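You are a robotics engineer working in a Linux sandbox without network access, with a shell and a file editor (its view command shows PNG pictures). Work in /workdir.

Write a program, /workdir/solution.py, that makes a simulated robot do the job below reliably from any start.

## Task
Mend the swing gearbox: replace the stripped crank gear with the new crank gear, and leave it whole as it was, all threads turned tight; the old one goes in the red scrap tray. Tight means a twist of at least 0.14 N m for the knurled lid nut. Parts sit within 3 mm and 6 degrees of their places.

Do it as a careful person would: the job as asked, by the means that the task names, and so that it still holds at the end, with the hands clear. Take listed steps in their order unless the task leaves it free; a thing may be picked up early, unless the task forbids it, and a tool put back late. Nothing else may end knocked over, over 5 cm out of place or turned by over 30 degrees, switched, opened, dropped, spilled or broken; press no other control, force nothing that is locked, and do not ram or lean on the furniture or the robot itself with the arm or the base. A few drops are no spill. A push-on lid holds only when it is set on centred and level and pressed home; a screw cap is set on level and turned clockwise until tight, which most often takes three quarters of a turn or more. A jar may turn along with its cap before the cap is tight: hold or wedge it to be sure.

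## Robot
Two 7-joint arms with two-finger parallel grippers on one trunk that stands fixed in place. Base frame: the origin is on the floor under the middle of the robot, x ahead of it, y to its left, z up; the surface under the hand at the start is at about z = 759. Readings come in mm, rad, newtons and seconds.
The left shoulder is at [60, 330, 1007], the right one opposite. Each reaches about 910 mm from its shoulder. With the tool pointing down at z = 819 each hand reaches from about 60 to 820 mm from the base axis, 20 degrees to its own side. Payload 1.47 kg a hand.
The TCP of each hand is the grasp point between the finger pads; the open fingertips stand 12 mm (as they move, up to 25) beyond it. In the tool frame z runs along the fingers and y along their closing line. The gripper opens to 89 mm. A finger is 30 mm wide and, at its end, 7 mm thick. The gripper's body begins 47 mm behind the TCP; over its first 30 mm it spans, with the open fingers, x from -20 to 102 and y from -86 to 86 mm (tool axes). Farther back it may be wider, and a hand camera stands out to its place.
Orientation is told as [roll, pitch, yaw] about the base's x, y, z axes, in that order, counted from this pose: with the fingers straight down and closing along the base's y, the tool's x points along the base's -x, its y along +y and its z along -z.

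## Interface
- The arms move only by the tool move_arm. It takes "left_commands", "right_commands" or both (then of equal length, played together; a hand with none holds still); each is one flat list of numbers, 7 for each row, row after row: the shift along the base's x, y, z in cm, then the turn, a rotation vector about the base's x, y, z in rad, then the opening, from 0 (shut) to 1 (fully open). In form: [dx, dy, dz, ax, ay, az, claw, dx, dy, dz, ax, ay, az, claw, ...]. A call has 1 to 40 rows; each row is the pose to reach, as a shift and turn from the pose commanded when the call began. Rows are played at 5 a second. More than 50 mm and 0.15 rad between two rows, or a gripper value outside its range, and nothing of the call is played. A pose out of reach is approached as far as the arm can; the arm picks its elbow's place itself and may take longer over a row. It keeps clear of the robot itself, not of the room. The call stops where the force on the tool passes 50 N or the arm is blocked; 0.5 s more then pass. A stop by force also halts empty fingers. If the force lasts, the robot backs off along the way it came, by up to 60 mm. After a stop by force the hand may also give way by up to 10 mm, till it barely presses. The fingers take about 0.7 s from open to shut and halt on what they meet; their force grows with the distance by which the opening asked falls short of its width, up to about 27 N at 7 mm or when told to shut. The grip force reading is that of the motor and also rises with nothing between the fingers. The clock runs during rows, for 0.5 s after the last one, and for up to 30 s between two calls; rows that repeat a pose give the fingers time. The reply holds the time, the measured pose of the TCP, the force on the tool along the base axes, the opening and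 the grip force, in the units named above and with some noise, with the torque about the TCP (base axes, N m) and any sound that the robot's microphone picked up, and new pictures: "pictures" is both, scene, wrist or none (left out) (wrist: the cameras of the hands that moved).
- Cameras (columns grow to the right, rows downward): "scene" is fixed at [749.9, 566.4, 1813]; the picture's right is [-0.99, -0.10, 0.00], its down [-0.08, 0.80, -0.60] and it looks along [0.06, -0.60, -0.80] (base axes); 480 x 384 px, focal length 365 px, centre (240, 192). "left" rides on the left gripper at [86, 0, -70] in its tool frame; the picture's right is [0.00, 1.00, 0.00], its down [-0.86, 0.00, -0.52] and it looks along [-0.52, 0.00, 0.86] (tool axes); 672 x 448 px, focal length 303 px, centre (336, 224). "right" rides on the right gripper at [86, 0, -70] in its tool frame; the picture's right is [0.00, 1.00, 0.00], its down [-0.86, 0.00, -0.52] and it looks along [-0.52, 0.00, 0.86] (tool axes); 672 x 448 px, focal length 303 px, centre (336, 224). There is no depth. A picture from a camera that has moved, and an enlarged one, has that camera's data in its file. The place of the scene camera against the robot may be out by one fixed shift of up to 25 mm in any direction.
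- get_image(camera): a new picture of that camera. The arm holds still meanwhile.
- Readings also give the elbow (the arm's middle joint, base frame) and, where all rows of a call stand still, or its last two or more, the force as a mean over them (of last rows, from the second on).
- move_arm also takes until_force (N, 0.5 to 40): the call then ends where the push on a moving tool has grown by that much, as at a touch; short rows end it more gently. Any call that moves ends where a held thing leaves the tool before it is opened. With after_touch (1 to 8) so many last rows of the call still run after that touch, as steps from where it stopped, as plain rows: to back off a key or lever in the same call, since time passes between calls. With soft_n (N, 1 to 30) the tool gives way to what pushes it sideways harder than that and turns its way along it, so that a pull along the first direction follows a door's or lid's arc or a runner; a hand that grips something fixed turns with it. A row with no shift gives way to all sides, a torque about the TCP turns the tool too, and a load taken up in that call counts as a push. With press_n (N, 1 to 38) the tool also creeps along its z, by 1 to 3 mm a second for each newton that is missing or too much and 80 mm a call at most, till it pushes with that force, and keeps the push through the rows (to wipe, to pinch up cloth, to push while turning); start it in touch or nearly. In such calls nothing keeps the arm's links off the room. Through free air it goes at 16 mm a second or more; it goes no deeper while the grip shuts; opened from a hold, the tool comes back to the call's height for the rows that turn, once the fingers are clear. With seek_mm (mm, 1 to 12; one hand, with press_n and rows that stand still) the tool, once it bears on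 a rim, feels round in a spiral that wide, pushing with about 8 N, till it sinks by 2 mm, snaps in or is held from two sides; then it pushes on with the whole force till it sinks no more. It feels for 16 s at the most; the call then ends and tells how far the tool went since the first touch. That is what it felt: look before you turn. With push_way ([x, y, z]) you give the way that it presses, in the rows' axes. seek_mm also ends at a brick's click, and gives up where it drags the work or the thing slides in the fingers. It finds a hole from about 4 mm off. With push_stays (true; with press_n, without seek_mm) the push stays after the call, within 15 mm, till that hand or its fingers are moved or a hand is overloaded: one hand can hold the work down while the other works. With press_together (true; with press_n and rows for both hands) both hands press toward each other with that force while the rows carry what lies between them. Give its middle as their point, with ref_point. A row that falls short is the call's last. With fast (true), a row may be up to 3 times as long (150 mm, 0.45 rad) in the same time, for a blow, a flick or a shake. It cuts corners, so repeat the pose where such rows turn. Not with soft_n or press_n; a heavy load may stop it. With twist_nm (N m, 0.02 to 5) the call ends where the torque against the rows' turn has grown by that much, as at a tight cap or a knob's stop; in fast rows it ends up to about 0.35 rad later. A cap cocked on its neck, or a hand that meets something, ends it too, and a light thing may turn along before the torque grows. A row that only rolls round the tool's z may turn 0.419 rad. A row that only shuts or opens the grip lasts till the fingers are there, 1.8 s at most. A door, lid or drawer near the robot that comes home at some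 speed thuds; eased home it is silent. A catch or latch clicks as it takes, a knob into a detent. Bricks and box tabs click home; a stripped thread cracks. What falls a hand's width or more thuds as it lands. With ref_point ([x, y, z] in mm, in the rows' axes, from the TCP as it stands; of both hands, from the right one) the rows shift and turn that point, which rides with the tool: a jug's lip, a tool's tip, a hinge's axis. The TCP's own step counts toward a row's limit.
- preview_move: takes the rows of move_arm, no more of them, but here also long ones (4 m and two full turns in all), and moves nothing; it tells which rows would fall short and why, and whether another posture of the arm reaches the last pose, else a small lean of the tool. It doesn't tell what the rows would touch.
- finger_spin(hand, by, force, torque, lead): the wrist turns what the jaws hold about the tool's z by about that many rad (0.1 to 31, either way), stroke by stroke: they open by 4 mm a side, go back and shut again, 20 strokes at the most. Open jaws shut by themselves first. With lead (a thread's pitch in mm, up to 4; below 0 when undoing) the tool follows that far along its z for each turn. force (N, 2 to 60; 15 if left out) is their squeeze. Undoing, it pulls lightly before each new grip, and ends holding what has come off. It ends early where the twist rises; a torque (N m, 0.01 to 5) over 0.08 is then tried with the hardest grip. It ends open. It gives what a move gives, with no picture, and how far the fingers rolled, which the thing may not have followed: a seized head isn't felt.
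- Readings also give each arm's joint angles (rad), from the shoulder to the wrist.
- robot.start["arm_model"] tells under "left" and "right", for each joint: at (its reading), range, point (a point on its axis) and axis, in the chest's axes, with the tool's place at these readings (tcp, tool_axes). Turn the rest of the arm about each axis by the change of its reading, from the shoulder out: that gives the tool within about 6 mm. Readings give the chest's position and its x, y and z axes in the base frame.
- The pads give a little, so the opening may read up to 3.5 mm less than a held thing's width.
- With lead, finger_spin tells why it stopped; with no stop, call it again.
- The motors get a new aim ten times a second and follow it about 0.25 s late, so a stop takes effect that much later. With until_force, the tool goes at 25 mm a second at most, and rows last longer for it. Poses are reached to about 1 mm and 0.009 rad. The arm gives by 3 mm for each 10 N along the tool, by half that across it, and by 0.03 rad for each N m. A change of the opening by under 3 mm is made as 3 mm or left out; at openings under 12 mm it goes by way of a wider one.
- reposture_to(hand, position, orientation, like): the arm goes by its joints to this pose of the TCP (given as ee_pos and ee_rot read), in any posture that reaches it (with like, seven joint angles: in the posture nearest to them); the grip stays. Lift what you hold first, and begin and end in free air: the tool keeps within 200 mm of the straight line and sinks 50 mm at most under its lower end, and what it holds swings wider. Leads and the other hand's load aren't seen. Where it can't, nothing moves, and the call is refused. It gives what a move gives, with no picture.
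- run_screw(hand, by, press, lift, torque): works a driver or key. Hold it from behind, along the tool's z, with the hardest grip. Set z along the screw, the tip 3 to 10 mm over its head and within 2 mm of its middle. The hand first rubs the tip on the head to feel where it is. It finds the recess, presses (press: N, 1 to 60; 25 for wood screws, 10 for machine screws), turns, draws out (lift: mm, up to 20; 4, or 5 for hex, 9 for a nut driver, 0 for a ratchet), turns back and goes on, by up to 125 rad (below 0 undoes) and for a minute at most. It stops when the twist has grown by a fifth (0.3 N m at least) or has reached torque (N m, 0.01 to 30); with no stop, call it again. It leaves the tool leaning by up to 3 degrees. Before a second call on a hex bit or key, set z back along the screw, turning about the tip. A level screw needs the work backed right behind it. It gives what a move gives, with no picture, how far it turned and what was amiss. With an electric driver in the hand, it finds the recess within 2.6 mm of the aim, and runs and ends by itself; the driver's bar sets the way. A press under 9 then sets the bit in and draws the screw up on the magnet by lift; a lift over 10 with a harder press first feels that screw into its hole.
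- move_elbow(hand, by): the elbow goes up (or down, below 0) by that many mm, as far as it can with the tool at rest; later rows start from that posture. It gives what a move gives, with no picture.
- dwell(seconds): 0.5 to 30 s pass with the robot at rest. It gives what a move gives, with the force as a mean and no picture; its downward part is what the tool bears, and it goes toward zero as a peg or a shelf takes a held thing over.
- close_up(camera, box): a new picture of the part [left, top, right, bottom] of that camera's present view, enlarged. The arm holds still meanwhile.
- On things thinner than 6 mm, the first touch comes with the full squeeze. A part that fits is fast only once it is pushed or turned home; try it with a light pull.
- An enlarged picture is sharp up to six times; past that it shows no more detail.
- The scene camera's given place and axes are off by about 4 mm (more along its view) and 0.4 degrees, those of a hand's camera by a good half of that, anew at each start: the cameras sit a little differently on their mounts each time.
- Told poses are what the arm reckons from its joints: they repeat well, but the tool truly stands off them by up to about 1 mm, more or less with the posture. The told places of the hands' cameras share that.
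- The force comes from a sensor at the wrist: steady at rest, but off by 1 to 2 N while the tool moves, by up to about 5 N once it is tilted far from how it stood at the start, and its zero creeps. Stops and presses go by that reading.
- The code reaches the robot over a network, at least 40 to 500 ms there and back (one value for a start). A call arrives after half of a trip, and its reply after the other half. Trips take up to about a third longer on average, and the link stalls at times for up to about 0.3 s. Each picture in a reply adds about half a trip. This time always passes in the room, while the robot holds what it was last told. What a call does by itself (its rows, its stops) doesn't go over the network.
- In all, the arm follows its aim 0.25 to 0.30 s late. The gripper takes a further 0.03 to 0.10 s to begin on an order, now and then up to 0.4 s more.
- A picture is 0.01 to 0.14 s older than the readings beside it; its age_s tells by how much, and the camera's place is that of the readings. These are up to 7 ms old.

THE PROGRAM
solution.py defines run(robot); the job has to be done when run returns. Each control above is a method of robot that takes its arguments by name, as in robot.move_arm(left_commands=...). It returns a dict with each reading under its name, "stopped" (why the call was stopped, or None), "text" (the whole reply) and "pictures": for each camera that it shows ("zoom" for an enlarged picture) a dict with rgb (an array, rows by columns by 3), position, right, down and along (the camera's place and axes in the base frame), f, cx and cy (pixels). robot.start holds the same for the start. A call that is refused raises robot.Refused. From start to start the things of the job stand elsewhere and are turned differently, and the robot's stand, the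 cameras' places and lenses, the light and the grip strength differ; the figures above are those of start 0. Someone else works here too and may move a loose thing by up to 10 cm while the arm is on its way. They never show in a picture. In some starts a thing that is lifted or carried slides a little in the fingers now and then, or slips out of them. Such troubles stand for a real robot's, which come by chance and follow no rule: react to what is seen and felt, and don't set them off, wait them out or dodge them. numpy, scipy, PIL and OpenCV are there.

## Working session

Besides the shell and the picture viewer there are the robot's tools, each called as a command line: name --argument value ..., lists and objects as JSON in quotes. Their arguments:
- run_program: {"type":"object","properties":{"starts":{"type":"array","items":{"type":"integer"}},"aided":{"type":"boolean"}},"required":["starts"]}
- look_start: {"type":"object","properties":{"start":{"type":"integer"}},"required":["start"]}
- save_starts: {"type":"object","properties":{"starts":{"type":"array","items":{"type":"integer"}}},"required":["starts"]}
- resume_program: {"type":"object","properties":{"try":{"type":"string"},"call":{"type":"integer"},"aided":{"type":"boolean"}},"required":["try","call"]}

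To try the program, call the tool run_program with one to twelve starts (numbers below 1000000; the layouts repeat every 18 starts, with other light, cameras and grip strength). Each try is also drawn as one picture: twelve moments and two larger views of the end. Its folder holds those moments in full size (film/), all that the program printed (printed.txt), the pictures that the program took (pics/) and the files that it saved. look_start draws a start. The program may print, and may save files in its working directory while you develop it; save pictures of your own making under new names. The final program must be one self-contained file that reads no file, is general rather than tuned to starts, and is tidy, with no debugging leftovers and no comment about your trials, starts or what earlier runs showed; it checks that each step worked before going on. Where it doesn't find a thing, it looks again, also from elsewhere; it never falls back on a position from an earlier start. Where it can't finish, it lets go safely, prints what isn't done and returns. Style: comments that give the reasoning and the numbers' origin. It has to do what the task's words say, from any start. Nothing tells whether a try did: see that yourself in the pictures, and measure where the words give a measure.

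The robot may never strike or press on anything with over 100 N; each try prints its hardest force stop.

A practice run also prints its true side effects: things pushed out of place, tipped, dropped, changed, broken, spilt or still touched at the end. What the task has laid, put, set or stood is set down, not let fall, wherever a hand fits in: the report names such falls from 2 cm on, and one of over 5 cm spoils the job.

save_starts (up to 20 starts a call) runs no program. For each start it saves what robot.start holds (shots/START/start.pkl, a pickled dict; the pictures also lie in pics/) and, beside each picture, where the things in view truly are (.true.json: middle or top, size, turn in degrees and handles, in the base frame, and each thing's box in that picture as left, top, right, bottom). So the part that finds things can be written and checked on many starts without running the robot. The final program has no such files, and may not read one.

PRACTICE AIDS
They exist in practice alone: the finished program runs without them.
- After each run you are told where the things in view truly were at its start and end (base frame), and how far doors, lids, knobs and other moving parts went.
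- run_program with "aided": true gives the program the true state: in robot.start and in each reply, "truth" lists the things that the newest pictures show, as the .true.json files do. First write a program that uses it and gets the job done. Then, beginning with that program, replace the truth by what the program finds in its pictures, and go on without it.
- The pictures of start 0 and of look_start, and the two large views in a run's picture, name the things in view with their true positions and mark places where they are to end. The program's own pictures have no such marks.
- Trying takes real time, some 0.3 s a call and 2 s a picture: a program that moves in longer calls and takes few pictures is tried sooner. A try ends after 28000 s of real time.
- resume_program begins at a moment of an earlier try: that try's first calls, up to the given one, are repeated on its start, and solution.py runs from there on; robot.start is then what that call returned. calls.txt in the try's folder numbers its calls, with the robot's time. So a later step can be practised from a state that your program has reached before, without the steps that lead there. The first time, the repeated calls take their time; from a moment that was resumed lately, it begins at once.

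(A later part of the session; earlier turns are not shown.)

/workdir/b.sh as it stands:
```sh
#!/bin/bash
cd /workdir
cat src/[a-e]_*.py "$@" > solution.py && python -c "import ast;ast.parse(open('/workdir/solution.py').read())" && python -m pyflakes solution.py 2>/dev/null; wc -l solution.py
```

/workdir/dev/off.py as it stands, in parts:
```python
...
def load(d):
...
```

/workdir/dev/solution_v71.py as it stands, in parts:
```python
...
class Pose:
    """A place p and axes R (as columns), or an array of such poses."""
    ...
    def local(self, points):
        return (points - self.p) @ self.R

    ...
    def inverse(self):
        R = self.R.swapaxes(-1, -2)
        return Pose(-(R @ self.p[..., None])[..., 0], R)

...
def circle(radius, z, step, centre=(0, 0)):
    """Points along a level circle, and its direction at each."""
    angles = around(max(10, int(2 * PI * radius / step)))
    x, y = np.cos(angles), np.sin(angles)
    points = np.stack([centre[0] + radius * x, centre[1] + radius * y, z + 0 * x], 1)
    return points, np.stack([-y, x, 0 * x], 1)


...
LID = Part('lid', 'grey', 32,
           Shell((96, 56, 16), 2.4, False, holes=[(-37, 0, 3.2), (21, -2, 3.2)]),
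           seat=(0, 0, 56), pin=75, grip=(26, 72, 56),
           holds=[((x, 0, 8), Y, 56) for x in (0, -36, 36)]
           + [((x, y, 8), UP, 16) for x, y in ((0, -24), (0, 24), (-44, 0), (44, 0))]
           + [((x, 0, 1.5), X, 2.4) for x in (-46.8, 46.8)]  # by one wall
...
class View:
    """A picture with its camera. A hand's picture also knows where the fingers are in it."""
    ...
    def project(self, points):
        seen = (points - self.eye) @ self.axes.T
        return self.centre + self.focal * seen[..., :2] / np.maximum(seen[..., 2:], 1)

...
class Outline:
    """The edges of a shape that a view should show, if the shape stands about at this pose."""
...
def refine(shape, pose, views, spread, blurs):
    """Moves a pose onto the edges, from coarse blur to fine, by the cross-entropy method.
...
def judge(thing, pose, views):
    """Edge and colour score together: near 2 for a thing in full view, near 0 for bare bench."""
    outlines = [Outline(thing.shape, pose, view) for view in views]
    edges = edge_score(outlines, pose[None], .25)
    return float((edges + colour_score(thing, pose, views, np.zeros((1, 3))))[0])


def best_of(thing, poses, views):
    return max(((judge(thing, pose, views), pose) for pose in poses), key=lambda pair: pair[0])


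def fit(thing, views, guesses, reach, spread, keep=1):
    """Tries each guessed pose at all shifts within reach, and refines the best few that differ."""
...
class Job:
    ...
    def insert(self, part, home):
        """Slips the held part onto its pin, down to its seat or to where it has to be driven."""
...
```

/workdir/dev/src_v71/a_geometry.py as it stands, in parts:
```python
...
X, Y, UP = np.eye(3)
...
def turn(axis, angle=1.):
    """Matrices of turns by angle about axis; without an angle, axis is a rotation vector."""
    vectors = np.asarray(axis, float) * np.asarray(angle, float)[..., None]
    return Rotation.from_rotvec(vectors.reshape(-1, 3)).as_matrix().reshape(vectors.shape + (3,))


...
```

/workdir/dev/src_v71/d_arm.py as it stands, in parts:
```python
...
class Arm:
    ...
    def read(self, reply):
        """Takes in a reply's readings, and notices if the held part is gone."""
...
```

View /tmp/m1.png

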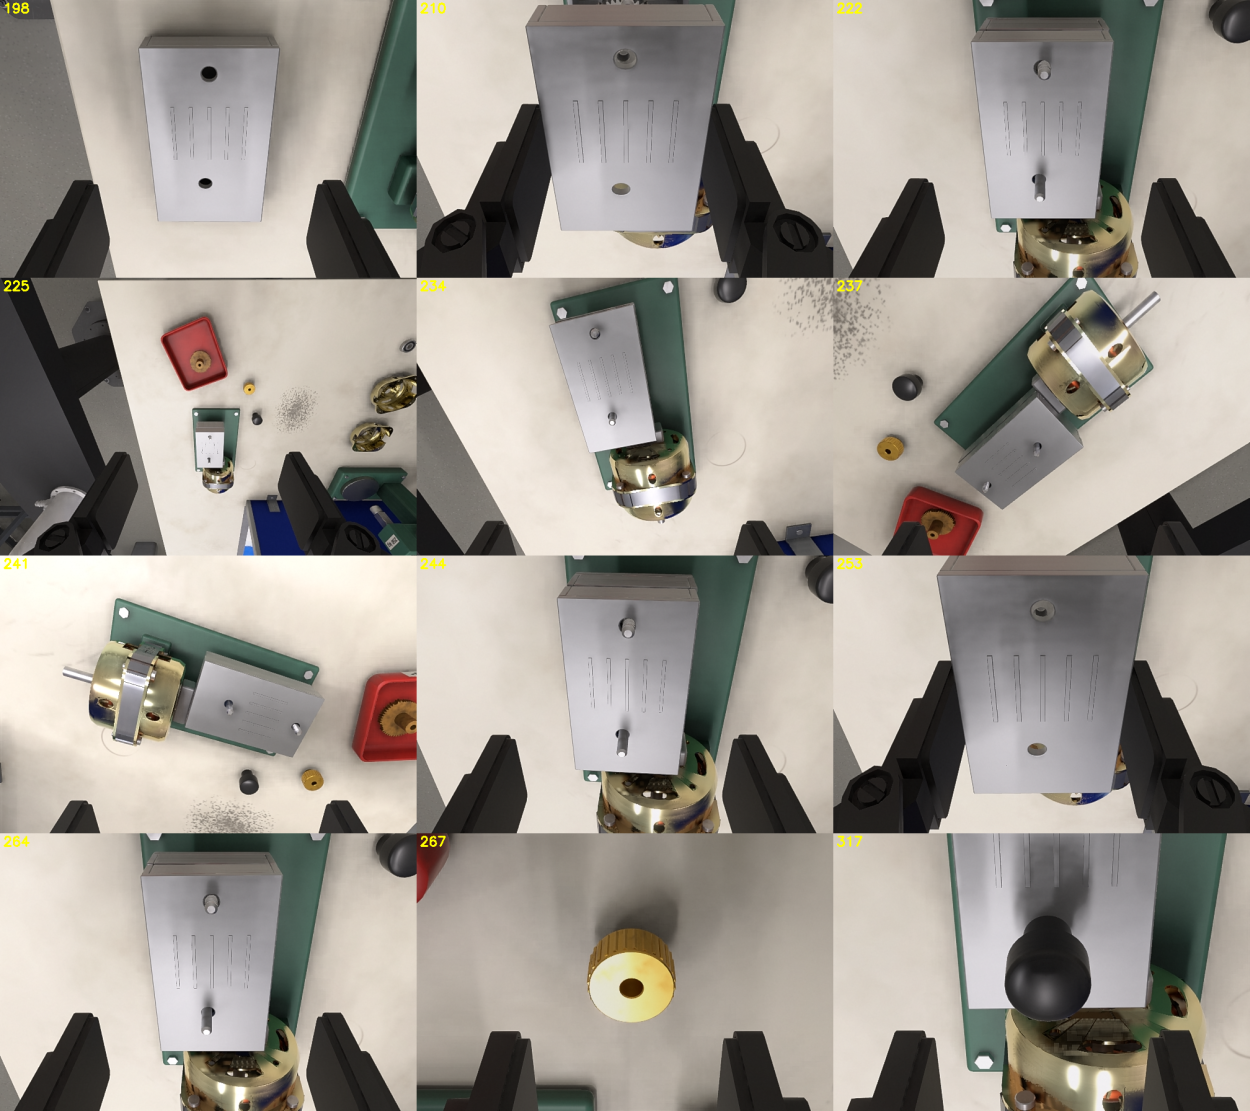

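View /tmp/m.png

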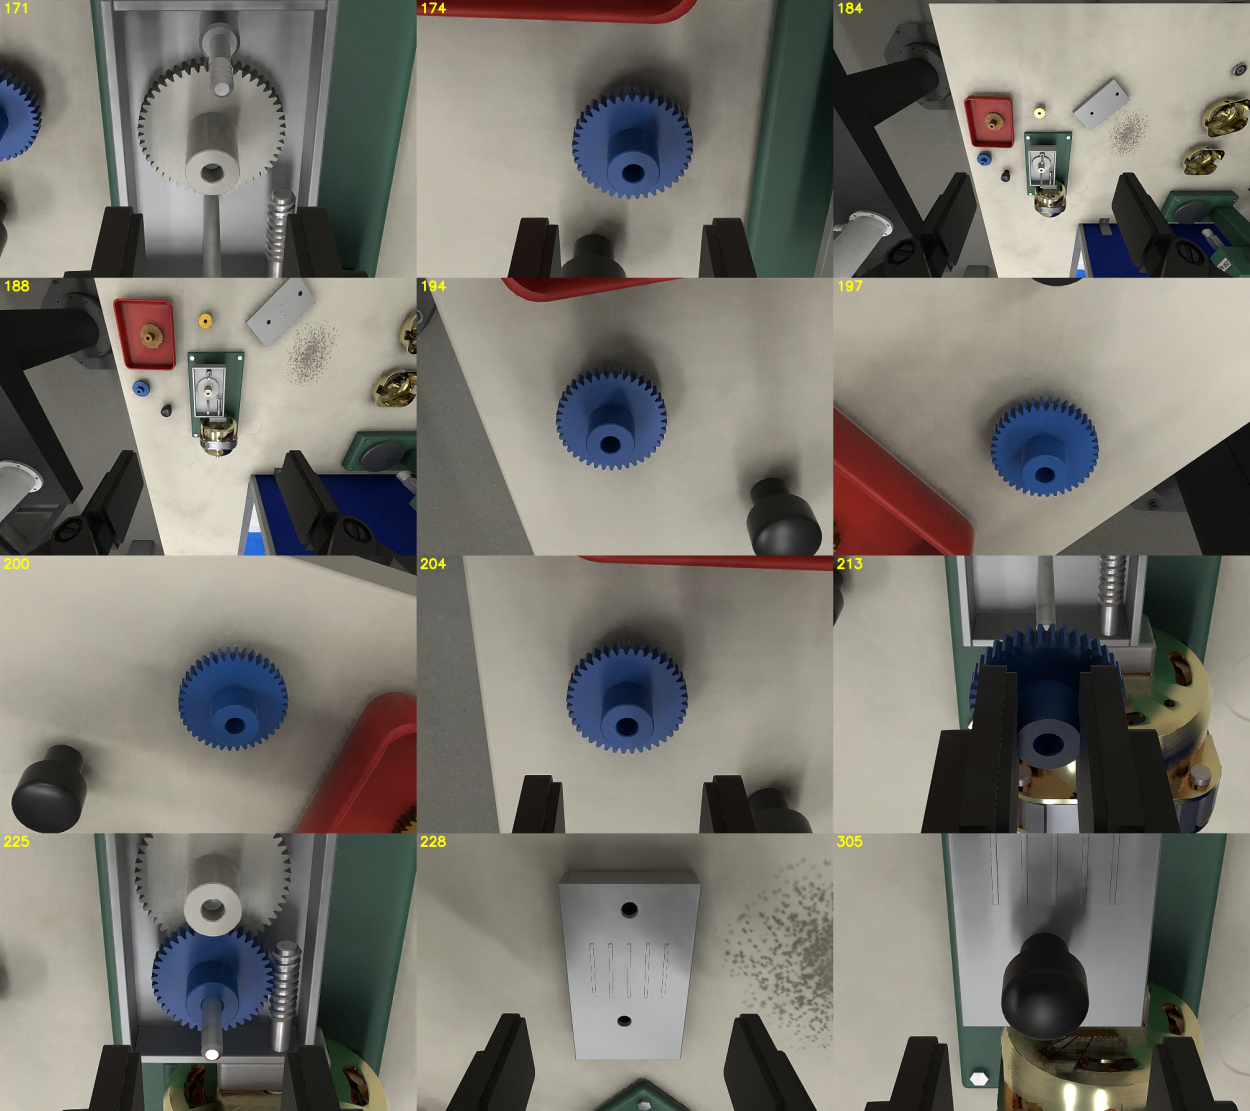

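```bash
cd /workdir && ./b.sh dev/hook.py && cat lg.sh ev.sh
```

```text
1993 solution.py
#!/bin/bash
# lg.sh dir from-pattern nlines
L=$1/log.txt; n=$(grep -nE "${2:-^> survey}" $L | sed -n ${4:-1}p | cut -d: -f1)
tail -n +$n $L | sed -E 's/ j \[[^]]*\]//; s/; the commanded pose[^]]*//; s/the force on the tool changed by as much as was asked/TOUCH/; s/stopped in row ([0-9]+) \([a-z]+ hand\):/stop\1/; s/ +/ /2g' | grep -vE "preview every| pic |^ *< inspect|^ *> inspect" | cut -c1-200 | head -${3:-60}
#!/bin/bash
# ev.sh dir pattern nlines [nth]: events only
L=$1/log.txt; n=$(grep -nE "${2:-FORCED}" $L | sed -n ${4:-1}p | cut -d: -f1)
tail -n +$n $L | grep -vE "preview every|^ *#[0-9]+ t|^ *[<>] (inspect|plain_way|resting_place|let_go|set_aside|find)|^ *! (set_down|set_aside|put_on|take_off|scrap)" | awk '/ pic [0-9]+$/{p=p" "$NF; next}{if(p)print "pics"p; p=""; print}' | sed -E 's/^ +//; s/ +/ /g' | cut -c1-170 | head -${3:-40}
```

run_program --starts '[8012]' --aided true

```text
start 8012: the program ran to its end; ended at 740 s after 272 calls; force stops 0; side effects: none; picture: runs/092_start8012/film.png
truly, at the start (base frame, mm): new crank gear middle [439.0, -19.0, 772.0], turned 96.0 degrees; gearbox lid middle [510.0, -42.0, 823.0], turned -90.0 degrees; knurled lid nut middle [510.0, -5.0, 841.0], turned -90.0 degrees; swing knob middle [508.0, -63.0, 847.0], turned -90.0 degrees; swing scrap top [484.0, 135.0, 763.0], turned -69.0 degrees; red scrap tray middle [484.0, 135.0, 771.0], turned -69.0 degrees
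truly, at the end (base frame, mm): gearbox lid middle [511.0, -42.0, 823.0], turned -90.0 degrees; knurled lid nut middle [510.0, -5.0, 841.0], turned 0.0 degrees; swing knob middle [508.0, -63.0, 847.0], turned -90.0 degrees; stripped crank gear middle [486.0, 124.0, 776.0], turned -90.0 degrees; swing scrap top [484.0, 134.0, 763.0], turned -69.0 degrees
truly, parts that move: press ram slides from 0 (shut) to 44 (open) mm: -0 at the start, -0 to -0 on the way, -0 at the end
unscrew the lid nut: the nut has not come off its thread; trying again
The gearbox is mended.
calls 272 clock 739.7 cpu 54
```

```bash
cd /workdir && ./lg.sh runs/092_start8012 "take_off lid nut|take_off.*nut" 50; grep -n -E "judge inspect lid" runs/092_start8012/log.txt; grep -n -E "shift|white" runs/092_start8012/log.txt | head
```

```text
> take_off lid nut 
 > plain_way lid nut 
 < plain_way <[ 0. 0. 32.] yaw 0 lean 0> 0.0s 
 > take lid nut <[ 0. 0. 32.] yaw 0 lean 0> [36,21.30] 
  #52 t111.9 l 7r <[507. -5.6 908. ] yaw -90 lean 0> F [ 0.3 -0.2 0.4] w 36.0 e 257 
   judge inspect lid nut 1.40 <[507.7 -5. 831.2] hd -90 tilt 0.0> ERR [-2.28 0. 0.2 ] 
  #54 t113.7 l 2r <[508.1 -4.9 893.1] yaw -90 lean 0> F [ 0.1 -0.1 0. ] w 36.0 e 253 
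  #55 t115.2 l 4r <[508.2 -4.7 892.9] yaw -89 lean 0> F [ 0. -0.1 0.2] w 36.0 e 254 
  #56 t116.7 l 4r <[507.4 -5.7 893.1] yaw -90 lean 0> F [ 0.1 -0.2 0.1] w 36.0 e 254 
  #57 t118.2 l 4r <[507.6 -4.8 893.1] yaw -90 lean 0> F [-0.2 0. 0.2] w 36.0 e 254 
  #58 t121.1 l 11r <[507.8 -4.9 863.1] yaw -90 lean 0> F [-0.5 -0.4 0.2] w 36.0 e 248 {'until_force': 5} 
  #59 t154.1 l 0r <[508. -3.8 863.8] yaw 1 lean 0> F [ 0. -0.5 -0.1] w 21.6 e 74 {'by': -30, 'lead': -0.8, 'force': 60} ['fingers rolled: -1.169', 'strokes: 6', 'stopped: the arm has no room for the s
  #60 t155.8 l 3r <[508. -3.8 863.8] yaw 1 lean 0> F [ 0. -0.4 -0.2] w 35.6 e 74 
 ! take Setback('the nut has not come off its thread') 
! take_off Setback('the nut has not come off its thread') 
> take_off lid nut 
 > find lid nut 
  #62 t157.1 l 2r <[507.7 -4.4 883. ] yaw 1 lean 0> F [-0.2 -0.1 0.1] w 35.6 e 20 
  #63 t161.1 l 13r <[ 506.3 131.8 1049. ] yaw -90 lean 0> F [-0.1 -0.4 0.4] w 88.8 e 124 
  #66 t163.9 l 4r <[ 507.2 8.8 1049.8] yaw -90 lean 0> F [-0.1 -0.4 -0.3] w 88.8 e 122 
  #69 t165.9 l 4r <[ 508.3 -117.4 1048.7] yaw -90 lean 0> F [ 0. -0.1 -0.3] w 88.8 e 129 
  #72 t173.6 l 5r <[508.9 4.1 922.2] yaw -95 lean 0> F [ 0.3 -0.6 -0.3] w 88.8 e 61 
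  #75 t178.9 l 17r <[509.1 5.8 922.2] yaw 144 lean 0> F [-0.2 -0.3 0.1] w 88.8 e 89 
  #78 t183.3 l 16r <[510. 6.6 922.2] yaw 24 lean 0> F [ 0. -0.4 -0.1] w 88.8 e 131 
  recognise lid nut [507.56 -2.41 832.2 ] 1.51 <[507.1 -3.9 830.2] hd 20 tilt 2.7> ERR [-2.42 1.16 -0.82]
 < find None 13.2s 
 > plain_way lid nut 
 < plain_way <[ 0. 0. 32.] yaw 0 lean 0> 0.0s 
 > take lid nut <[ 0. 0. 32.] yaw 0 lean 0> [36,21.30] 
  #81 t199.3 l 34r <[506.9 -4.5 908.2] yaw -89 lean 0> F [-0.1 -0.3 -0.2] w 35.6 e 57 
   judge inspect lid nut 1.41 <[508.3 -3.2 831.2] hd -90 tilt 0.0> ERR [-1.74 1.77 0.2 ] 
  #83 t201.1 l 2r <[508.8 -2.9 893.4] yaw -90 lean 0> F [-0.1 -0.1 0. ] w 35.6 e 51 
  #84 t202.6 l 4r <[508.2 -3.4 892.9] yaw -90 lean 0> F [-0.3 -0.2 -0.2] w 35.6 e 47 
  #85 t204.1 l 4r <[508.2 -3.4 893.4] yaw -90 lean 0> F [-0.1 -0.2 0. ] w 35.6 e 49 
  #86 t207.2 l 12r <[508.1 -3.3 862.9] yaw -90 lean 0> F [ 0. 0. -0.1] w 35.6 e 35 {'until_force': 5} 
  #87 t274.0 l 0r <[508. -5. 864.3] yaw -19 lean 1> F [ 0.2 0.1 -0.4] w 32.4 e 195 {'by': -30, 'lead': -0.8, 'force': 60} ['fingers rolled: -13.788', 'strokes: 5']
  #88 t336.3 l 0r <[508.2 -5.6 870.5] yaw -28 lean 1> F [-0.1 -0.5 -0.2] w 21.2 e 238 {'by': -30, 'lead': -0.8, 'force': 60} ['fingers rolled: -12.392', 'strokes: 5', 'stopped: it has come off its thr
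  #89 t337.6 l 3r <[508.1 -5.6 870.5] yaw -28 lean 1> F [-0.3 -0.5 -0.2] w 21.2 e 238 
  #90 t339.1 l 4r <[507.9 -6. 878.7] yaw -28 lean 1> F [-0.3 -0.3 -0.1] w 21.2 e 240 {'until_force': 12} 
 > set_aside 
  > resting_place left lid nut <[ 0.8 0.7 32. ] yaw 61 lean 1> [36,21.30] [0. 0. 1.] <[507.9 -6. 878.7] yaw -28 lean 1> 
  < resting_place <[561. 59.9 759.2] hd -60 tilt 0.0> 0.2s 
  > set_down <[561. 59.9 759.2] hd -60 tilt 0.0> 
   #92 t340.7 l 2r <[508.5 -5.8 884.1] yaw -28 lean 1> F [ 0. -0.4 -0.3] w 21.2 e 240 
   #93 t349.4 l 40r <[553.9 50.5 840.5] yaw 48 lean 1> F [ 0.1 -0.3 -0.4] w 21.2 e 237 
   #94 t351.9 l 9r <[562.1 59.4 816.5] yaw 2 lean 1> F [-0.2 -0.6 -0.4] w 21.2 e 227 
   #95 t354.7 l 13r <[562.5 59.5 790.2] yaw 1 lean 1> F [-0.9 -0.5 0.5] w 21.2 e 218 {'until_force': 3} ["stop11 TOUCH]
   #96 t356.1 l 4r <[562. 59. 790.2] yaw 2 lean 1> F [-0.7 -0.7 0.5] w 21.2 e 217 {'until_force': 7} ["stop3 TOUCH]
   > let_go lid nut <[561. 59.9 759.2] hd -60 tilt 0.0> 
    #97 t357.6 l 3r <[562.2 59.2 790.2] yaw 2 lean 1> F [-0.3 -0.6 0.1] w 36.4 e 217 
98:   judge inspect lid nut 1.40 <[507.7  -5.  831.2] hd -90 tilt 0.0> ERR [-2.28  0.    0.2 ] 
139:   judge inspect lid nut 1.41 <[508.3  -3.2 831.2] hd -90 tilt 0.0> ERR [-1.74  1.77  0.2 ] 
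173:   judge inspect lid 1.56 <[507.5 -41.4 815.2] hd -90 tilt 0.0> ERR [-2.54  0.61  0.2 ] 
355:   judge inspect lid 1.63 <[621.5 -36.9 759.2] hd -89 tilt 0.0> ERR [-1.52 -0.88  0.2 ] 
367:   judge inspect lid 1.32 <[507.2 -41.6 861. ] hd -90 tilt 0.5> ERR [-2.8   0.36 -0.02] 
379:  judge inspect lid 1.54 <[508.  -42.1 815.3] hd -90 tilt 0.4> ERR [-2.99 -0.03  0.3 ] 
389:   judge inspect lid nut 1.62 <[560.9  60.1 759.2] hd -60 tilt 0.0> ERR [-3.07  0.15  0.2 ] 
401:   judge inspect lid nut 1.34 <[507.   -5.7 859.7] hd -90 tilt 0.3> ERR [-3.05  0.36 -0.28] 
420:  judge inspect lid nut 1.44 <[508.4  -5.4 831. ] hd -90 tilt 2.5> ERR [-2.04 -0.29  0.04] 
```

```bash
cd /workdir && cat dev/hook.py; cat runs/091_start8012/pics/222_zoom.json; grep -h "trying again" runs/0[5-9]*/printed.txt | sed -E 's/^[^:]*: //' | sort | uniq -c | sort -rn | head -40
```

```text
# ======================= DEV HOOK =======================
import pickle as _pickle, time as _time, traceback as _tb
np.set_printoptions(suppress=True,precision=2,linewidth=220)
_DEPTH=[0]; _PICS=[]; _TR={}; _CALLS=[0]; _CLOCK=[0]; _STAT=[]
_NAMES={'knob':'swing knob','lid nut':'knurled lid nut','lid':'gearbox lid','worm wheel':'worm wheel','stripped crank gear':'stripped crank gear','new crank gear':'new crank gear','scrap tray':'red scrap tray'}
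def _log(*a):
    with open('log.txt','a') as f: print(' '*_DEPTH[0]+' '.join(map(str,a)),file=f)
def _fmt(x):
    if isinstance(x,Thing): return x.name
    if isinstance(x,Arm): return x.side
    if isinstance(x,Pose):
        if x.p.ndim>1: return 'poses'
        if x.R[2,2]<-.3:
            y,l=yaw_and_lean(x); return f'<{x.p.round(1)} yaw {np.degrees(y):.0f} lean {np.degrees(length(l)):.0f}>'
        return f'<{x.p.round(1)} hd {np.degrees(x.heading):.0f} tilt {np.degrees(x.tilt):.1f}>'
    if isinstance(x,View): return 'v'
    if isinstance(x,(list,tuple)): return '['+','.join(_fmt(y) for y in x[:6])+']'
    if isinstance(x,(float,np.floating)): return f'{x:.2f}'
    if callable(x): return 'f'
    return str(x)[:60]
class _Proxy:
    def __init__(s,r): s._r=r; s.start=r.start; s.Refused=r.Refused; _TR.update({o['name']:o for o in r.start.get('truth') or []})
    def __getattr__(s,n):
        f=getattr(s._r,n)
        def g(**k):
            r=f(**k); _CALLS[0]+=1; _CLOCK[0]=r.get('clock',_CLOCK[0])
            _TR.update({o['name']:o for o in r.get('truth') or []})
            side=k.get('hand') or ('left' if 'left_commands' in k else 'right' if 'right_commands' in k else None)
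            for c,p in (r.get('pictures') or {}).items():
                q=dict(p); q['png']=cv2.imencode('.jpg',q.pop('rgb')[:,:,::-1],[1,95])[1]
                a=[a for a in _JOB[0].arms if a.side==k.get('camera')]
                _PICS.append(dict(tag=str(_CALLS[0]),pic=q,tool=a and (a[0].tool.p,a[0].tool.R),width=a and a[0].opening,truth=r.get('truth'),side=k.get('camera')))
                _log(f'#{_CALLS[0]} pic {len(_PICS)-1}')
            if side and n!='preview_move':
                extra=[x[:170] for x in r['text'].split('\n') if x and not x.startswith(('left_','right_','chest','clock','left joints','right joints'))]
                o={a:b for a,b in k.items() if 'commands' not in a and a!='hand'}
                rows=len(k.get(side+'_commands',[]))//7
                _log(f'#{_CALLS[0]} t{r["clock"]} {side[0]} {rows}r',_fmt(Pose(r[side+'_ee_pos'],Rotation.from_euler('xyz',r[side+'_ee_rot']).as_matrix()@DOWN)),'F',np.array(r[side+'_ft_force']),'w',r[side+'_width'],'j',np.array(r[side+'_joint angles']),'e',round(r[side+'_elbow'][2]-1007),o or '',extra or '')
            elif n=='preview_move': _log(f'#{_CALLS[0]} preview',r['text'][:330].replace('\n',' '))
            return r
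        return g
_JOB=[None]
def _wrap(cls,n):
    f=getattr(cls,n)
    def g(s,*a,**k):
        _log('>',n,*map(_fmt,a),k or ''); _DEPTH[0]+=1; t=_time.process_time()
        try: r=f(s,*a,**k)
        except Exception as e:
            _DEPTH[0]-=1; _log('!',n,repr(e),'' if isinstance(e,(Setback,Stuck)) else _tb.format_exc()); raise
        _DEPTH[0]-=1
        t=_time.process_time()-t
        if r is not None or t>3: _log('<',n,_fmt(r),f'{t:.1f}s',_err(a[0],r) if n=='inspect' and r is not None else '')
        return r
    setattr(cls,n,g)
def _err(part,pose):
    o=_TR.get(_NAMES[part.name])
    return '' if o is None else f'ERR {pose(part.shape.middle)-np.array(o["centre"])}'
for _n in 'survey first_sight measure_gearbox set_frame touch_bench find_tray fit_tray find inspect plain_way resting_place take let_go set_down set_aside shift drag insert tighten push_knob take_off scrap scrapped put_on withdraw'.split():
    if hasattr(Job,_n): _wrap(Job,_n)
_wrap(Arm,'reset')
_judge=judge
def judge(thing,pose,views):
    s=_judge(thing,pose,views)
    import sys
    who=sys._getframe(1).f_code.co_name
    if who not in ('merit','<listcomp>','<genexpr>'): _log('judge',who,thing.name,f'{s:.2f}',_fmt(pose),_err(thing,pose))
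    return s
_best_of=best_of
def best_of(thing,poses,views):
    import sys
    s,pose=_best_of(thing,poses,views)
    _log('judge',sys._getframe(1).f_code.co_name,thing.name,f'{s:.2f}',_fmt(pose),_err(thing,pose),'' if pose is poses[0] or length(pose.p-poses[0].p)<1.5 else 'ALT')
    return s,pose
_recognise=recognise
def recognise(thing,views,middle,doubt):
    p,s=_recognise(thing,views,middle,doubt); _log('recognise',thing.name,middle,f'{s:.2f}',_fmt(p),_err(thing,p)); return p,s
_init=Job.__init__
def _i(s,robot): _JOB[0]=s; _init(s,robot)
Job.__init__=_i
_run=run
def run(robot):
    try: _run(_Proxy(robot))
    except Exception:
        _log(_tb.format_exc()); print(_tb.format_exc()[-600:])
    finally:
        j=_JOB[0]
        _pickle.dump(_PICS,open('pics.pkl','wb'))
        _pickle.dump(dict(cal={a.side:(a.white,a.shift) for a in j.arms},frame=j.frame and (j.frame.p,j.frame.R)),open('state.pkl','wb'))
        print('calls',_CALLS[0],'clock',_CLOCK[0],'cpu',round(_time.process_time()))
{"position": [506.7, 42.8, 962.2], "right": [1.0, 0.006, 0.0011], "down": [0.0046, -0.858, 0.5136], "along": [0.0041, -0.5136, -0.858], "f": 544.7, "cx": 339.6, "cy": 205.1, "age_s": 0.128}      9 there is no way to take hold of the knob; trying again
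      7 the lid does not sit right; trying again
      7 the fingers did not close on the new crank gear; trying again
      6 it slipped out of the fingers; trying again
      5 the worm wheel is not where it was; trying again
      4 the lid is not where it was; trying again
      3 the new crank gear is not where it was; trying again
      3 the knob is not where it was; trying again
      3 the fingers did not close on the worm wheel; trying again
      2 the new crank gear does not sit right; trying again
      2 the fingers did not close on the lid nut; trying again
      1 the nut has not come off its thread; trying again
      1 the lid does not sit straight in the fingers; trying again
      1 the fingers did not close on the lid; trying again
```

```bash
cd /workdir && grep -l "lid does not sit right" runs/*/printed.txt | while read f; do echo $f $(grep -c "lid does not sit right" $f); done; grep -E "^ *#(52|58|59|60|62|63|81|86|87|88|93|94) " runs/092_start8012/log.txt | cut -c1-420; grep -h -o "stopped: the arm has no room[^]]*" runs/*/log.txt | sort | uniq -c; grep -l "no room" runs/*/log.txt
```

```text
runs/032_start5/printed.txt 7
runs/064_start110/printed.txt 6
runs/091_start8012/printed.txt 1
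  #52 t111.9 l 7r <[507.   -5.6 908. ] yaw -90 lean 0> F [ 0.3 -0.2  0.4] w 36.0 j [ 0.81  0.35 -0.19  1.77  0.08  1.03  2.16] e 257  
  #58 t121.1 l 11r <[507.8  -4.9 863.1] yaw -90 lean 0> F [-0.5 -0.4  0.2] w 36.0 j [ 0.81  0.41 -0.18  1.81  0.09  0.93  2.16] e 248 {'until_force': 5} 
  #59 t154.1 l 0r <[508.   -3.8 863.8] yaw 1 lean 0> F [ 0.  -0.5 -0.1] w 21.6 j [ 1.66  1.33 -1.64  1.72  1.32  1.61  3.09] e 74 {'by': -30, 'lead': -0.8, 'force': 60} ['fingers rolled: -1.169', 'strokes: 6', 'stopped: the arm has no room for the strokes']
  #60 t155.8 l 3r <[508.   -3.8 863.8] yaw 1 lean 0> F [ 0.  -0.4 -0.2] w 35.6 j [ 1.66  1.33 -1.64  1.72  1.32  1.61  3.09] e 74  
  #62 t157.1 l 2r <[507.7  -4.4 883. ] yaw 1 lean 0> F [-0.2 -0.1  0.1] w 35.6 j [ 1.6   1.55 -1.87  1.69  1.52  1.87  3.06] e 20  
  #63 t161.1 l 13r <[ 506.3  131.8 1049. ] yaw -90 lean 0> F [-0.1 -0.4  0.4] w 88.8 j [ 1.49  1.22 -2.05  1.67  1.14  1.98  1.22] e 124  
  #81 t199.3 l 34r <[506.9  -4.5 908.2] yaw -89 lean 0> F [-0.1 -0.3 -0.2] w 35.6 j [ 1.62  1.42 -1.82  1.67  1.4   1.8   1.5 ] e 57  
  #86 t207.2 l 12r <[508.1  -3.3 862.9] yaw -90 lean 0> F [ 0.   0.  -0.1] w 35.6 j [ 1.64  1.48 -1.76  1.72  1.46  1.75  1.49] e 35 {'until_force': 5} 
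  #87 t274.0 l 0r <[508.   -5.  864.3] yaw -19 lean 1> F [ 0.2  0.1 -0.4] w 32.4 j [ 1.57  0.77 -1.16  1.77  0.77  1.13  2.97] e 195 {'by': -30, 'lead': -0.8, 'force': 60} ['fingers rolled: -13.788', 'strokes: 5']
  #88 t336.3 l 0r <[508.2  -5.6 870.5] yaw -28 lean 1> F [-0.1 -0.5 -0.2] w 21.2 j [ 1.23  0.5  -0.68  1.78  0.35  1.    3.06] e 238 {'by': -30, 'lead': -0.8, 'force': 60} ['fingers rolled: -12.392', 'strokes: 5', 'stopped: it has come off its thread and is still held']
   #93 t349.4 l 40r <[553.9  50.5 840.5] yaw 48 lean 1> F [ 0.1 -0.3 -0.4] w 21.2 j [ 0.42  0.47  0.11  1.78 -0.07  0.9  -1.74] e 237  
   #94 t351.9 l 9r <[562.1  59.4 816.5] yaw 2 lean 1> F [-0.2 -0.6 -0.4] w 21.2 j [ 0.31  0.53  0.22  1.78 -0.16  0.86 -2.5 ] e 227  
      1 stopped: the arm has no room for the strokes'
runs/092_start8012/log.txt
```

```bash
cd /workdir && grep -h -E "^  judge inspect lid [0-9]" runs/0[6-9]*/log.txt | awk '{print $4}' | sort -n | head -12 | tr '\n' ' '; echo; grep -H -E "^  judge inspect lid [0-9]" runs/0[6-9]*/log.txt | sed -E 's/.*runs\/([^/]*).*lid ([0-9.]+).*tilt ([0-9.]+)>(.*)/\3 \2 \1 \4/' | sort -rn | head -12; grep -h -E "^  judge inspect lid [0-9]" runs/0[6-9]*/log.txt | wc -l
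```

```text
1.09 1.09 1.13 1.13 1.16 1.16 1.20 1.20 1.51 1.51 1.53 1.54 
4.7 1.16 064_start110  ERR [-0.8  -6.72  0.62]
4.4 1.20 064_start110  ERR [-0.37 -6.09  0.31]
4.2 1.09 064_start110  ERR [-0.41 -6.24  0.63]
4.0 1.16 064_start110  ERR [-0.33 -5.22  0.25]
4.0 1.09 064_start110  ERR [-0.34 -6.13  0.68]
3.0 1.13 064_start110  ERR [-1.84 -3.24  3.1 ]
2.9 1.13 064_start110  ERR [-1.36 -2.58  2.91]
1.6 1.51 064_start120  ERR [-0.73 -0.33  0.06]
1.2 1.61 060_start111  ERR [ 0.14 -0.59 -0.09]
1.1 1.68 074_start3015  ERR [-0.68 -0.36  0.03] 
1.0 1.73 066_start139  ERR [ 0.32 -0.27 -0.31] 
1.0 1.68 074_start3007  ERR [ 0.24 -0.02 -0.76] 
79
```

```bash
cd /workdir && cat > dev/spins.py <<'E'
import re,sys,glob
for d in sys.argv[1:]:
    L=open(d+'/log.txt').read().split('\n')
    out=[]; prev=None
    for l in L:
        m=re.search(r"#\d+ t([\d.]+) (\w) \d+r .* j \[([^]]*)\] e (-?\d+)",l)
        if not m: continue
        j=list(map(float,m[3].split()))
        if "'by'" in l and 'fingers rolled' in l:
            by=re.search(r"'by': (-?\d+)",l)[1]; r=re.search(r"rolled: (-?[\d.]+)",l)[1]; s=re.search(r"strokes: (\d+)",l)[1]
            out.append(f"{by}:{prev[6]:.1f}>{j[6]:.1f} {float(r):.1f}/{s} e{m[4]}")
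        prev=j; side=m[2]
    st=int(d.split('start')[1])
    print(st%18,side,' | '.join(out))
E
python dev/spins.py runs/084_* runs/089_* runs/092_* | sort -n
```

```text
0 l -30:2.0>2.8 -13.4/5 e186 | -30:2.8>2.8 -12.6/5 e190 | 30:2.0>-2.9 20.9/7 e173 | 30:-2.9>-0.5 4.5/4 e190 | 6:-0.5>-2.3 6.0/6 e178
1 r -30:-1.5>-2.5 -14.0/5 e226 | -30:-2.5>-3.0 -13.3/5 e217 | 30:-1.1>3.0 20.1/7 e226 | 30:3.0>1.3 5.4/4 e230 | 6:1.3>1.2 6.0/6 e231
2 l -30:2.2>3.0 -13.6/5 e245 | -30:3.0>2.8 -12.2/5 e249 | 30:2.2>-2.9 21.1/7 e233 | 30:-2.9>-0.2 4.2/4 e247 | 6:-0.2>-1.9 6.0/5 e240
2 l -30:2.2>3.1 -1.2/6 e74 | -30:1.5>3.0 -13.8/5 e195 | -30:3.0>3.1 -12.4/5 e238 | 30:2.1>-2.9 21.1/7 e233 | 30:-2.9>-0.2 4.3/4 e247 | 6:-0.2>-0.9 0.5/2 e245
3 l -30:2.3>2.8 -13.1/5 e230 | -30:2.8>2.7 -12.6/5 e232 | 30:2.2>-2.8 21.1/7 e210 | 30:-2.8>-0.2 4.0/4 e227 | 6:-0.2>-0.6 3.4/5 e226
4 r -30:-1.4>-2.6 -14.1/6 e227 | -30:-2.6>-3.0 -13.1/5 e219 | 30:-1.1>3.1 20.1/7 e226 | 30:3.1>1.4 5.4/4 e230 | 6:1.4>2.0 0.5/2 e229
5 l -30:2.1>2.6 -13.1/5 e274 | -30:2.6>2.7 -12.7/5 e276 | 30:2.0>-2.7 20.6/7 e274 | 30:-2.7>-0.4 4.5/4 e273 | 6:-0.4>-0.3 2.8/4 e273
6 l -30:1.9>2.8 -13.4/5 e185 | -30:2.8>2.8 -12.6/5 e189 | 30:2.0>-2.9 20.9/7 e173 | 30:-2.9>-0.5 4.5/4 e190 | 6:-0.5>-0.6 0.0/2 e190
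7 l -30:2.2>2.8 -13.3/5 e199 | -30:2.8>2.8 -12.6/5 e201 | 30:2.1>-2.9 21.1/7 e180 | 30:-2.9>-0.1 3.9/4 e199 | 6:-0.1>0.1 6.0/5 e200
8 l -30:2.0>2.8 -13.4/5 e188 | -30:2.8>2.8 -12.6/5 e193 | 30:2.0>-2.9 20.9/7 e173 | 30:-2.9>-0.5 4.5/4 e190 | 6:-0.5>-2.3 6.0/6 e178
9 r -30:-1.5>-2.4 -14.0/5 e173 | -30:-2.4>-2.7 -12.9/5 e170 | 30:-1.0>2.9 19.9/7 e173 | 30:2.9>1.2 5.3/4 e179 | 6:1.2>1.0 6.0/5 e181
10 r -30:-2.1>-2.5 -13.3/5 e245 | -30:-2.5>-2.7 -12.9/5 e240 | 30:-1.6>3.1 20.8/7 e237 | 30:3.1>0.8 4.8/9 e137 | 6:0.8>1.2 0.4/2 e132
11 r -30:-1.1>-3.0 -14.8/6 e228 | -30:-3.0>-3.1 -12.6/5 e229 | 30:-0.9>3.1 20.1/7 e231 | 30:3.1>1.2 5.0/4 e241 | 6:1.2>1.1 6.0/7 e237
12 r -30:-1.5>-2.5 -14.0/5 e226 | -30:-2.5>-3.0 -13.3/5 e217 | 30:-1.1>3.0 20.1/7 e224 | 30:3.0>1.3 5.4/4 e229 | 6:1.3>1.4 0.0/2 e229
13 r -30:-1.3>-2.5 -14.1/6 e208 | -30:-2.5>-2.8 -12.9/5 e200 | 30:-1.0>2.8 19.7/7 e210 | 30:2.8>1.6 5.6/4 e213 | 6:1.6>1.2 5.8/7 e212
14 l -30:2.3>2.8 -13.1/5 e230 | -30:2.8>2.7 -12.6/5 e231 | 30:2.2>-2.8 21.1/7 e210 | 30:-2.8>-0.4 4.2/4 e229 | 6:-0.4>-0.5 0.0/2 e229
15 r -30:-1.4>-2.6 -14.1/6 e173 | -30:-2.6>-2.7 -12.7/5 e168 | 30:-1.0>2.9 19.9/7 e171 | 30:2.9>1.5 5.2/4 e177 | 6:1.5>1.7 0.0/2 e174
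16 r -30:-1.5>-2.6 -14.0/5 e279 | -30:-2.6>-2.7 -12.7/5 e280 | 30:-1.2>2.8 19.7/7 e279 | 30:2.8>1.4 5.2/4 e279 | 6:1.4>1.5 0.0/2 e279
17 r -30:-1.4>-2.5 -14.0/5 e261 | -30:-2.5>-2.7 -12.7/5 e261 | 30:-1.1>2.7 19.7/7 e261 | 30:2.7>1.3 5.4/4 e262 | 6:1.3>1.4 0.0/2 e262
```

```bash
cd /workdir && cat > /tmp/l.py <<'E'
import sys,json,pickle,cv2,numpy as np
sys.path.insert(0,'/workdir/dev')
from solution_v71 import *
np.set_printoptions(suppress=True,precision=2)
st=pickle.load(open('runs/092_start8012/state.pkl','rb')); white,shift=st['cal']['left']; frame=Pose(*st['frame'])
P=pickle.load(open('runs/092_start8012/pics.pkl','rb'))
q=P[5]; tool=Pose(*q['tool']); c=q['pic']; mount=tool.inverse()*Pose(c['position'],np.array([c['right'],c['down'],c['along']]).T)
def view(n,opening):
    c=json.load(open(f'runs/091_start8012/pics/{n:03d}_zoom.json')); c['rgb']=cv2.imread(f'runs/091_start8012/pics/{n:03d}_zoom.png')[:,:,::-1].copy()
    tool=Pose(c['position'],np.array([c['right'],c['down'],c['along']]).T)*mount.inverse()
    return View(c,white,tool,opening,shift)
def insp(v,pose,reach,spread):
    poses=fit(LID,[v],[pose],reach,spread); poses.append(refine(LID.shape,pose,[v],spread,(1,.5,.2)))
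    for p in poses: print('  ',round(judge(LID,p,[v]),2),p.p,np.degrees(p.heading).round(1),np.degrees(p.tilt).round(1),frame.local(p.p))
    return best_of(LID,poses,[v])[1]
for n in (71,):
    home=insp(view(n,72),frame*Pose(LID.seat),[8,8,0],[2,2,0,0,0,.05])
for n in (222,244,264):
    print(n); p=insp(view(n,72),home,[0,0,8],[.5,.5,3,.04,.04,.03])
    v=view(n,72); im=cv2.resize(v.rgb[:,:,::-1],None,fx=2,fy=2)
    for pose,col in ((home,(0,255,0)),(p,(0,0,255))):
        for u in v.project(pose(Outline(LID.shape,pose,v).points)): cv2.circle(im,tuple(int(x) for x in (u+.5)*2),1,col,-1)
    if n==222: cv2.imwrite('/tmp/m.png',im[:, 300:1100])
E
python /tmp/l.py
```

```text
   1.1 [507.66 -41.65 815.2 ] -89.6 0.0 [-0.77  0.11 56.  ]
   1.1 [507.66 -41.66 815.2 ] -89.6 0.0 [-0.75  0.11 56.  ]
222
   1.67 [507.   -42.51 815.56] -89.5 0.5 [ 0.09 -0.56 56.36]
   1.68 [506.98 -42.51 815.56] -89.5 0.5 [ 0.09 -0.58 56.36]
244
   1.72 [506.85 -42.45 815.4 ] -89.5 0.5 [ 0.03 -0.71 56.19]
   1.72 [506.84 -42.43 815.42] -89.5 0.5 [ 0.01 -0.72 56.22]
264
   1.68 [508.34 -42.33 815.01] -88.5 1.5 [-0.08  0.78 55.81]
   1.68 [508.36 -42.34 815.01] -88.5 1.6 [-0.07  0.8  55.81]
```

View /tmp/m.png

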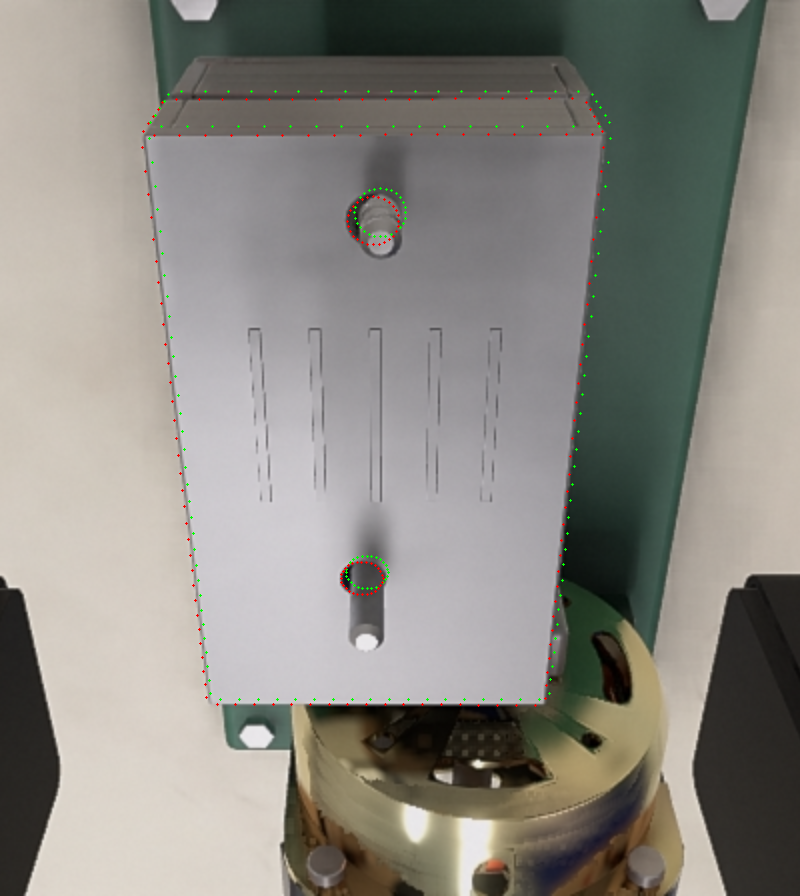

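```bash
cd /workdir && sed -i 's/for n in (71,)/for n in (92,)/' /tmp/l.py && python /tmp/l.py; cat >> /tmp/l.py <<'E'
print('perturbed homes')
rng=np.random.default_rng(1)
v=view(222,72)
for k in range(14):
    h=Pose(home.p+[*rng.normal(0,.5,2),rng.normal(0,.4)],home.R@turn(UP,rng.normal(0,.01)))
    poses=fit(LID,[v],[h],[0,0,8],[.5,.5,3,.04,.04,.03]); poses.append(refine(LID.shape,h,[v],[.5,.5,3,.04,.04,.03],(1,.5,.2)))
    print((h.p-home.p),[(round(judge(LID,p,[v]),2),np.degrees(p.tilt).round(1),(p.p-home.p)[2].round(1)) for p in poses])
E
python /tmp/l.py | tail -15 | sed 's/np.float64//g'; sed -n 178,200p runs/091_start8012/calls.txt | tr '\n' ';'
```

```text
   1.57 [507.82 -42.08 815.2 ] -90.1 0.0 [-0.33  0.26 56.  ]
   1.57 [507.82 -42.09 815.2 ] -90.1 0.0 [-0.32  0.26 56.  ]
222
   1.68 [506.98 -42.55 815.5 ] -89.5 0.5 [ 0.13 -0.58 56.3 ]
   1.68 [506.97 -42.55 815.49] -89.5 0.5 [ 0.14 -0.59 56.29]
244
   1.72 [506.83 -42.48 815.36] -89.5 0.5 [ 0.06 -0.72 56.16]
   1.72 [506.84 -42.49 815.35] -89.5 0.5 [ 0.07 -0.72 56.15]
264
   1.69 [508.3  -42.58 814.63] -89.1 0.2 [ 0.17  0.74 55.43]
   1.68 [508.03 -42.49 814.83] -89.5 0.4 [ 0.08  0.47 55.62]
perturbed homes
[0.17 0.41 0.13] [(1.68, (0.6), (0.3)), (1.68, (0.5), (0.4))]
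[ 0.45  0.22 -0.21] [(1.67, (0.5), (0.4)), (1.68, (0.5), (0.4))]
[0.18 0.15 0.01] [(1.67, (0.5), (0.4)), (1.67, (0.5), (0.3))]
[-0.37 -0.08 -0.19] [(1.68, (0.4), (0.3)), (1.68, (0.5), (0.3))]
[ 0.02 -0.15 -0.31] [(1.68, (0.7), (0.1)), (1.68, (0.4), (0.3))]
[ 0.   -0.14  0.52] [(1.68, (0.6), (0.2)), (1.68, (0.5), (0.3))]
[-1.36 -0.94 -0.07] [(1.68, (0.3), (0.1)), (1.68, (0.3), (0.1))]
[0.11 0.11 0.85] [(1.67, (0.6), (0.3)), (1.68, (0.5), (0.3))]
[-0.19  1.02  0.26] [(1.67, (0.5), (0.4)), (1.67, (0.5), (0.4))]
[-0.26 -0.82  0.07] [(1.68, (0.7), (0.1)), (1.68, (0.4), (0.2))]
[-0.61 -0.34 -0.03] [(1.68, (0.4), (0.2)), (1.68, (0.4), (0.2))]
[-0.05  0.05  0.01] [(1.68, (0.5), (0.3)), (1.68, (0.4), (0.3))]
[0.3  0.45 0.13] [(1.68, (0.5), (0.4)), (1.67, (0.6), (0.4))]
[ 0.37 -0.25  0.35] [(1.63, (1.0), (-0.7)), (1.68, (0.5), (0.1))]
178 417.8 s preview_move;179 418.9 s move_arm;180 421.8 s move_arm;181 422.0 s close_up;182 424.8 s move_arm;183 426.3 s move_arm;184 427.8 s move_arm;185 429.3 s move_arm;186 430.9 s move_arm;187 433.0 s move_arm;188 434.5 s move_arm;189 435.7 s move_arm;190 435.9 s preview_move;191 437.0 s move_arm;192 437.2 s close_up;193 437.9 s preview_move;194 439.9 s move_arm;195 440.1 s get_image;196 440.4 s preview_move;197 442.1 s move_arm;198 442.2 s get_image;199 442.6 s preview_move;200 444.0 s move_arm;
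```

```bash
cd /workdir && for r in 091 092; do echo $r; for f in runs/${r}_start8012/pics/*zoom.json; do python -c "
import json,sys;c=json.load(open('$f'));print('$f'[-13:-10],c['position'],end='; ')"; done; echo; done; sed -n 18,36p runs/091_start8012/calls.txt | tr '\n' ';'; echo; ./lg.sh runs/092_start8012 "touch_bench" 12
```

```text
091
017 [526.2, 48.2, 968.3]; 021 [580.8, -90.9, 969.8]; 024 [434.7, -67.6, 968.7]; 038 [467.5, 68.0, 977.3]; 041 [515.3, -73.9, 958.0]; 046 [369.1, -44.1, 957.6]; 051 [504.8, 22.3, 989.6]; 071 [506.1, 80.6, 984.1]; 092 [506.7, 43.1, 962.9]; 112 [504.0, 22.4, 963.1]; 127 [505.1, 49.2, 959.0]; 148 [488.4, 208.7, 1052.9]; 152 [435.4, 66.6, 918.8]; 164 [504.3, 50.1, 974.5]; 172 [504.6, 49.5, 959.1]; 175 [622.3, 179.3, 924.1]; 187 [503.9, 22.8, 979.1]; 195 [503.6, 21.9, 963.6]; 198 [393.8, -22.8, 906.7]; 210 [506.8, 43.2, 962.3]; 222 [506.7, 42.8, 962.2]; 234 [530.6, 8.4, 1036.2]; 237 [577.2, -134.3, 1036.6]; 241 [431.5, -103.5, 1036.1]; 244 [512.6, 47.0, 960.8]; 253 [507.3, 42.9, 962.8]; 264 [506.5, 43.8, 962.9]; 267 [583.7, 157.7, 911.8]; 278 [506.3, 81.0, 968.5]; 291 [506.0, 81.3, 984.3]; 294 [586.7, 82.4, 916.2]; 306 [504.6, 22.2, 972.0]; 317 [503.9, 22.6, 990.2]; 320 [487.9, 208.3, 1052.3]; 
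092
017 [527.2, 47.5, 969.4]; 021 [581.2, -90.9, 969.1]; 024 [433.9, -67.4, 968.9]; 038 [468.0, 63.3, 971.0]; 042 [513.9, -78.2, 952.7]; 046 [369.3, -46.8, 952.3]; 051 [504.3, 22.9, 983.8]; 069 [505.7, 80.5, 978.4]; 093 [516.0, 89.6, 993.2]; 096 [577.7, -44.5, 993.2]; 100 [431.3, -28.4, 993.7]; 104 [505.6, 81.9, 978.9]; 126 [505.8, 43.8, 957.2]; 145 [504.7, 22.7, 958.2]; 162 [504.3, 48.6, 953.2]; 181 [482.5, 209.2, 1047.8]; 185 [435.6, 66.7, 912.8]; 197 [503.8, 50.8, 968.9]; 209 [504.1, 50.2, 953.0]; 212 [439.9, -13.4, 917.3]; 220 [504.6, 22.6, 973.9]; 232 [505.1, 22.7, 957.4]; 235 [619.5, 50.5, 901.0]; 243 [507.0, 43.4, 958.2]; 252 [505.9, 43.4, 958.0]; 255 [516.2, 134.4, 906.3]; 263 [507.0, 80.8, 962.5]; 279 [505.9, 80.1, 979.3]; 282 [598.3, 118.8, 909.9]; 292 [504.0, 22.7, 966.0]; 303 [504.2, 23.1, 983.7]; 306 [482.8, 209.0, 1047.7]; 
18 26.9 s preview_move;19 30.8 s move_arm;20 30.9 s close_up;21 32.8 s preview_move;22 33.9 s move_arm;23 42.5 s move_arm;24 44.4 s move_arm;25 46.3 s move_arm;26 47.6 s move_arm;27 50.2 s preview_move;28 51.7 s move_arm;29 53.4 s move_arm;30 53.6 s close_up;31 53.9 s preview_move;32 58.0 s move_arm;33 58.1 s close_up;34 58.5 s preview_move;35 63.6 s move_arm;36 63.7 s close_up;
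 > touch_bench 
  #22 t43.9 l 40r <[429.1 -62.6 826.8] yaw -89 lean 0> F [ 0.1 0. -0.3] w 0.0 e 249 
  #23 t45.0 l 2r <[428.8 -62.8 799. ] yaw -90 lean 0> F [0. 0. 0.] w 0.0 e 240 
  #24 t46.5 l 9r <[428.2 -63.9 792.1] yaw -90 lean 0> F [-0.7 0.2 -0.1] w 0.0 e 238 {'until_force': 3} ["stop4 TOUCH]
  #25 t48.4 l 7r <[428.5 -63.5 783.4] yaw -89 lean 0> F [-1.4 1.3 0.7] w 0.0 e 235 {'until_force': 7} ["stop6 TOUCH]
  #26 t49.8 l 4r <[428.4 -63.6 783.5] yaw -89 lean 0> F [-0.5 0.3 0.3] w 0.0 e 235 {'until_force': 7} ["stop3 TOUCH]
 < touch_bench 759.20 0.1s 
 > measure_gearbox [v,v,v] 
  judge foot_of knob 1.71 <[506.8 -64.3 833.2] hd 0 tilt 0.0> ERR [-1.25 -1.3 0.2 ]
  judge foot_of lid nut 1.59 <[508.4 -5.4 831.2] hd 0 tilt 0.0> ERR [-1.63 -0.44 0.2 ]
  judge foot_of knob 1.92 <[504.4 -64.3 833.2] hd 0 tilt 0.0> ERR [-3.58 -1.26 0.2 ]
  judge foot_of lid nut 1.65 <[506.4 -5.8 831.2] hd 0 tilt 0.0> ERR [-3.64 -0.77 0.2 ]
```

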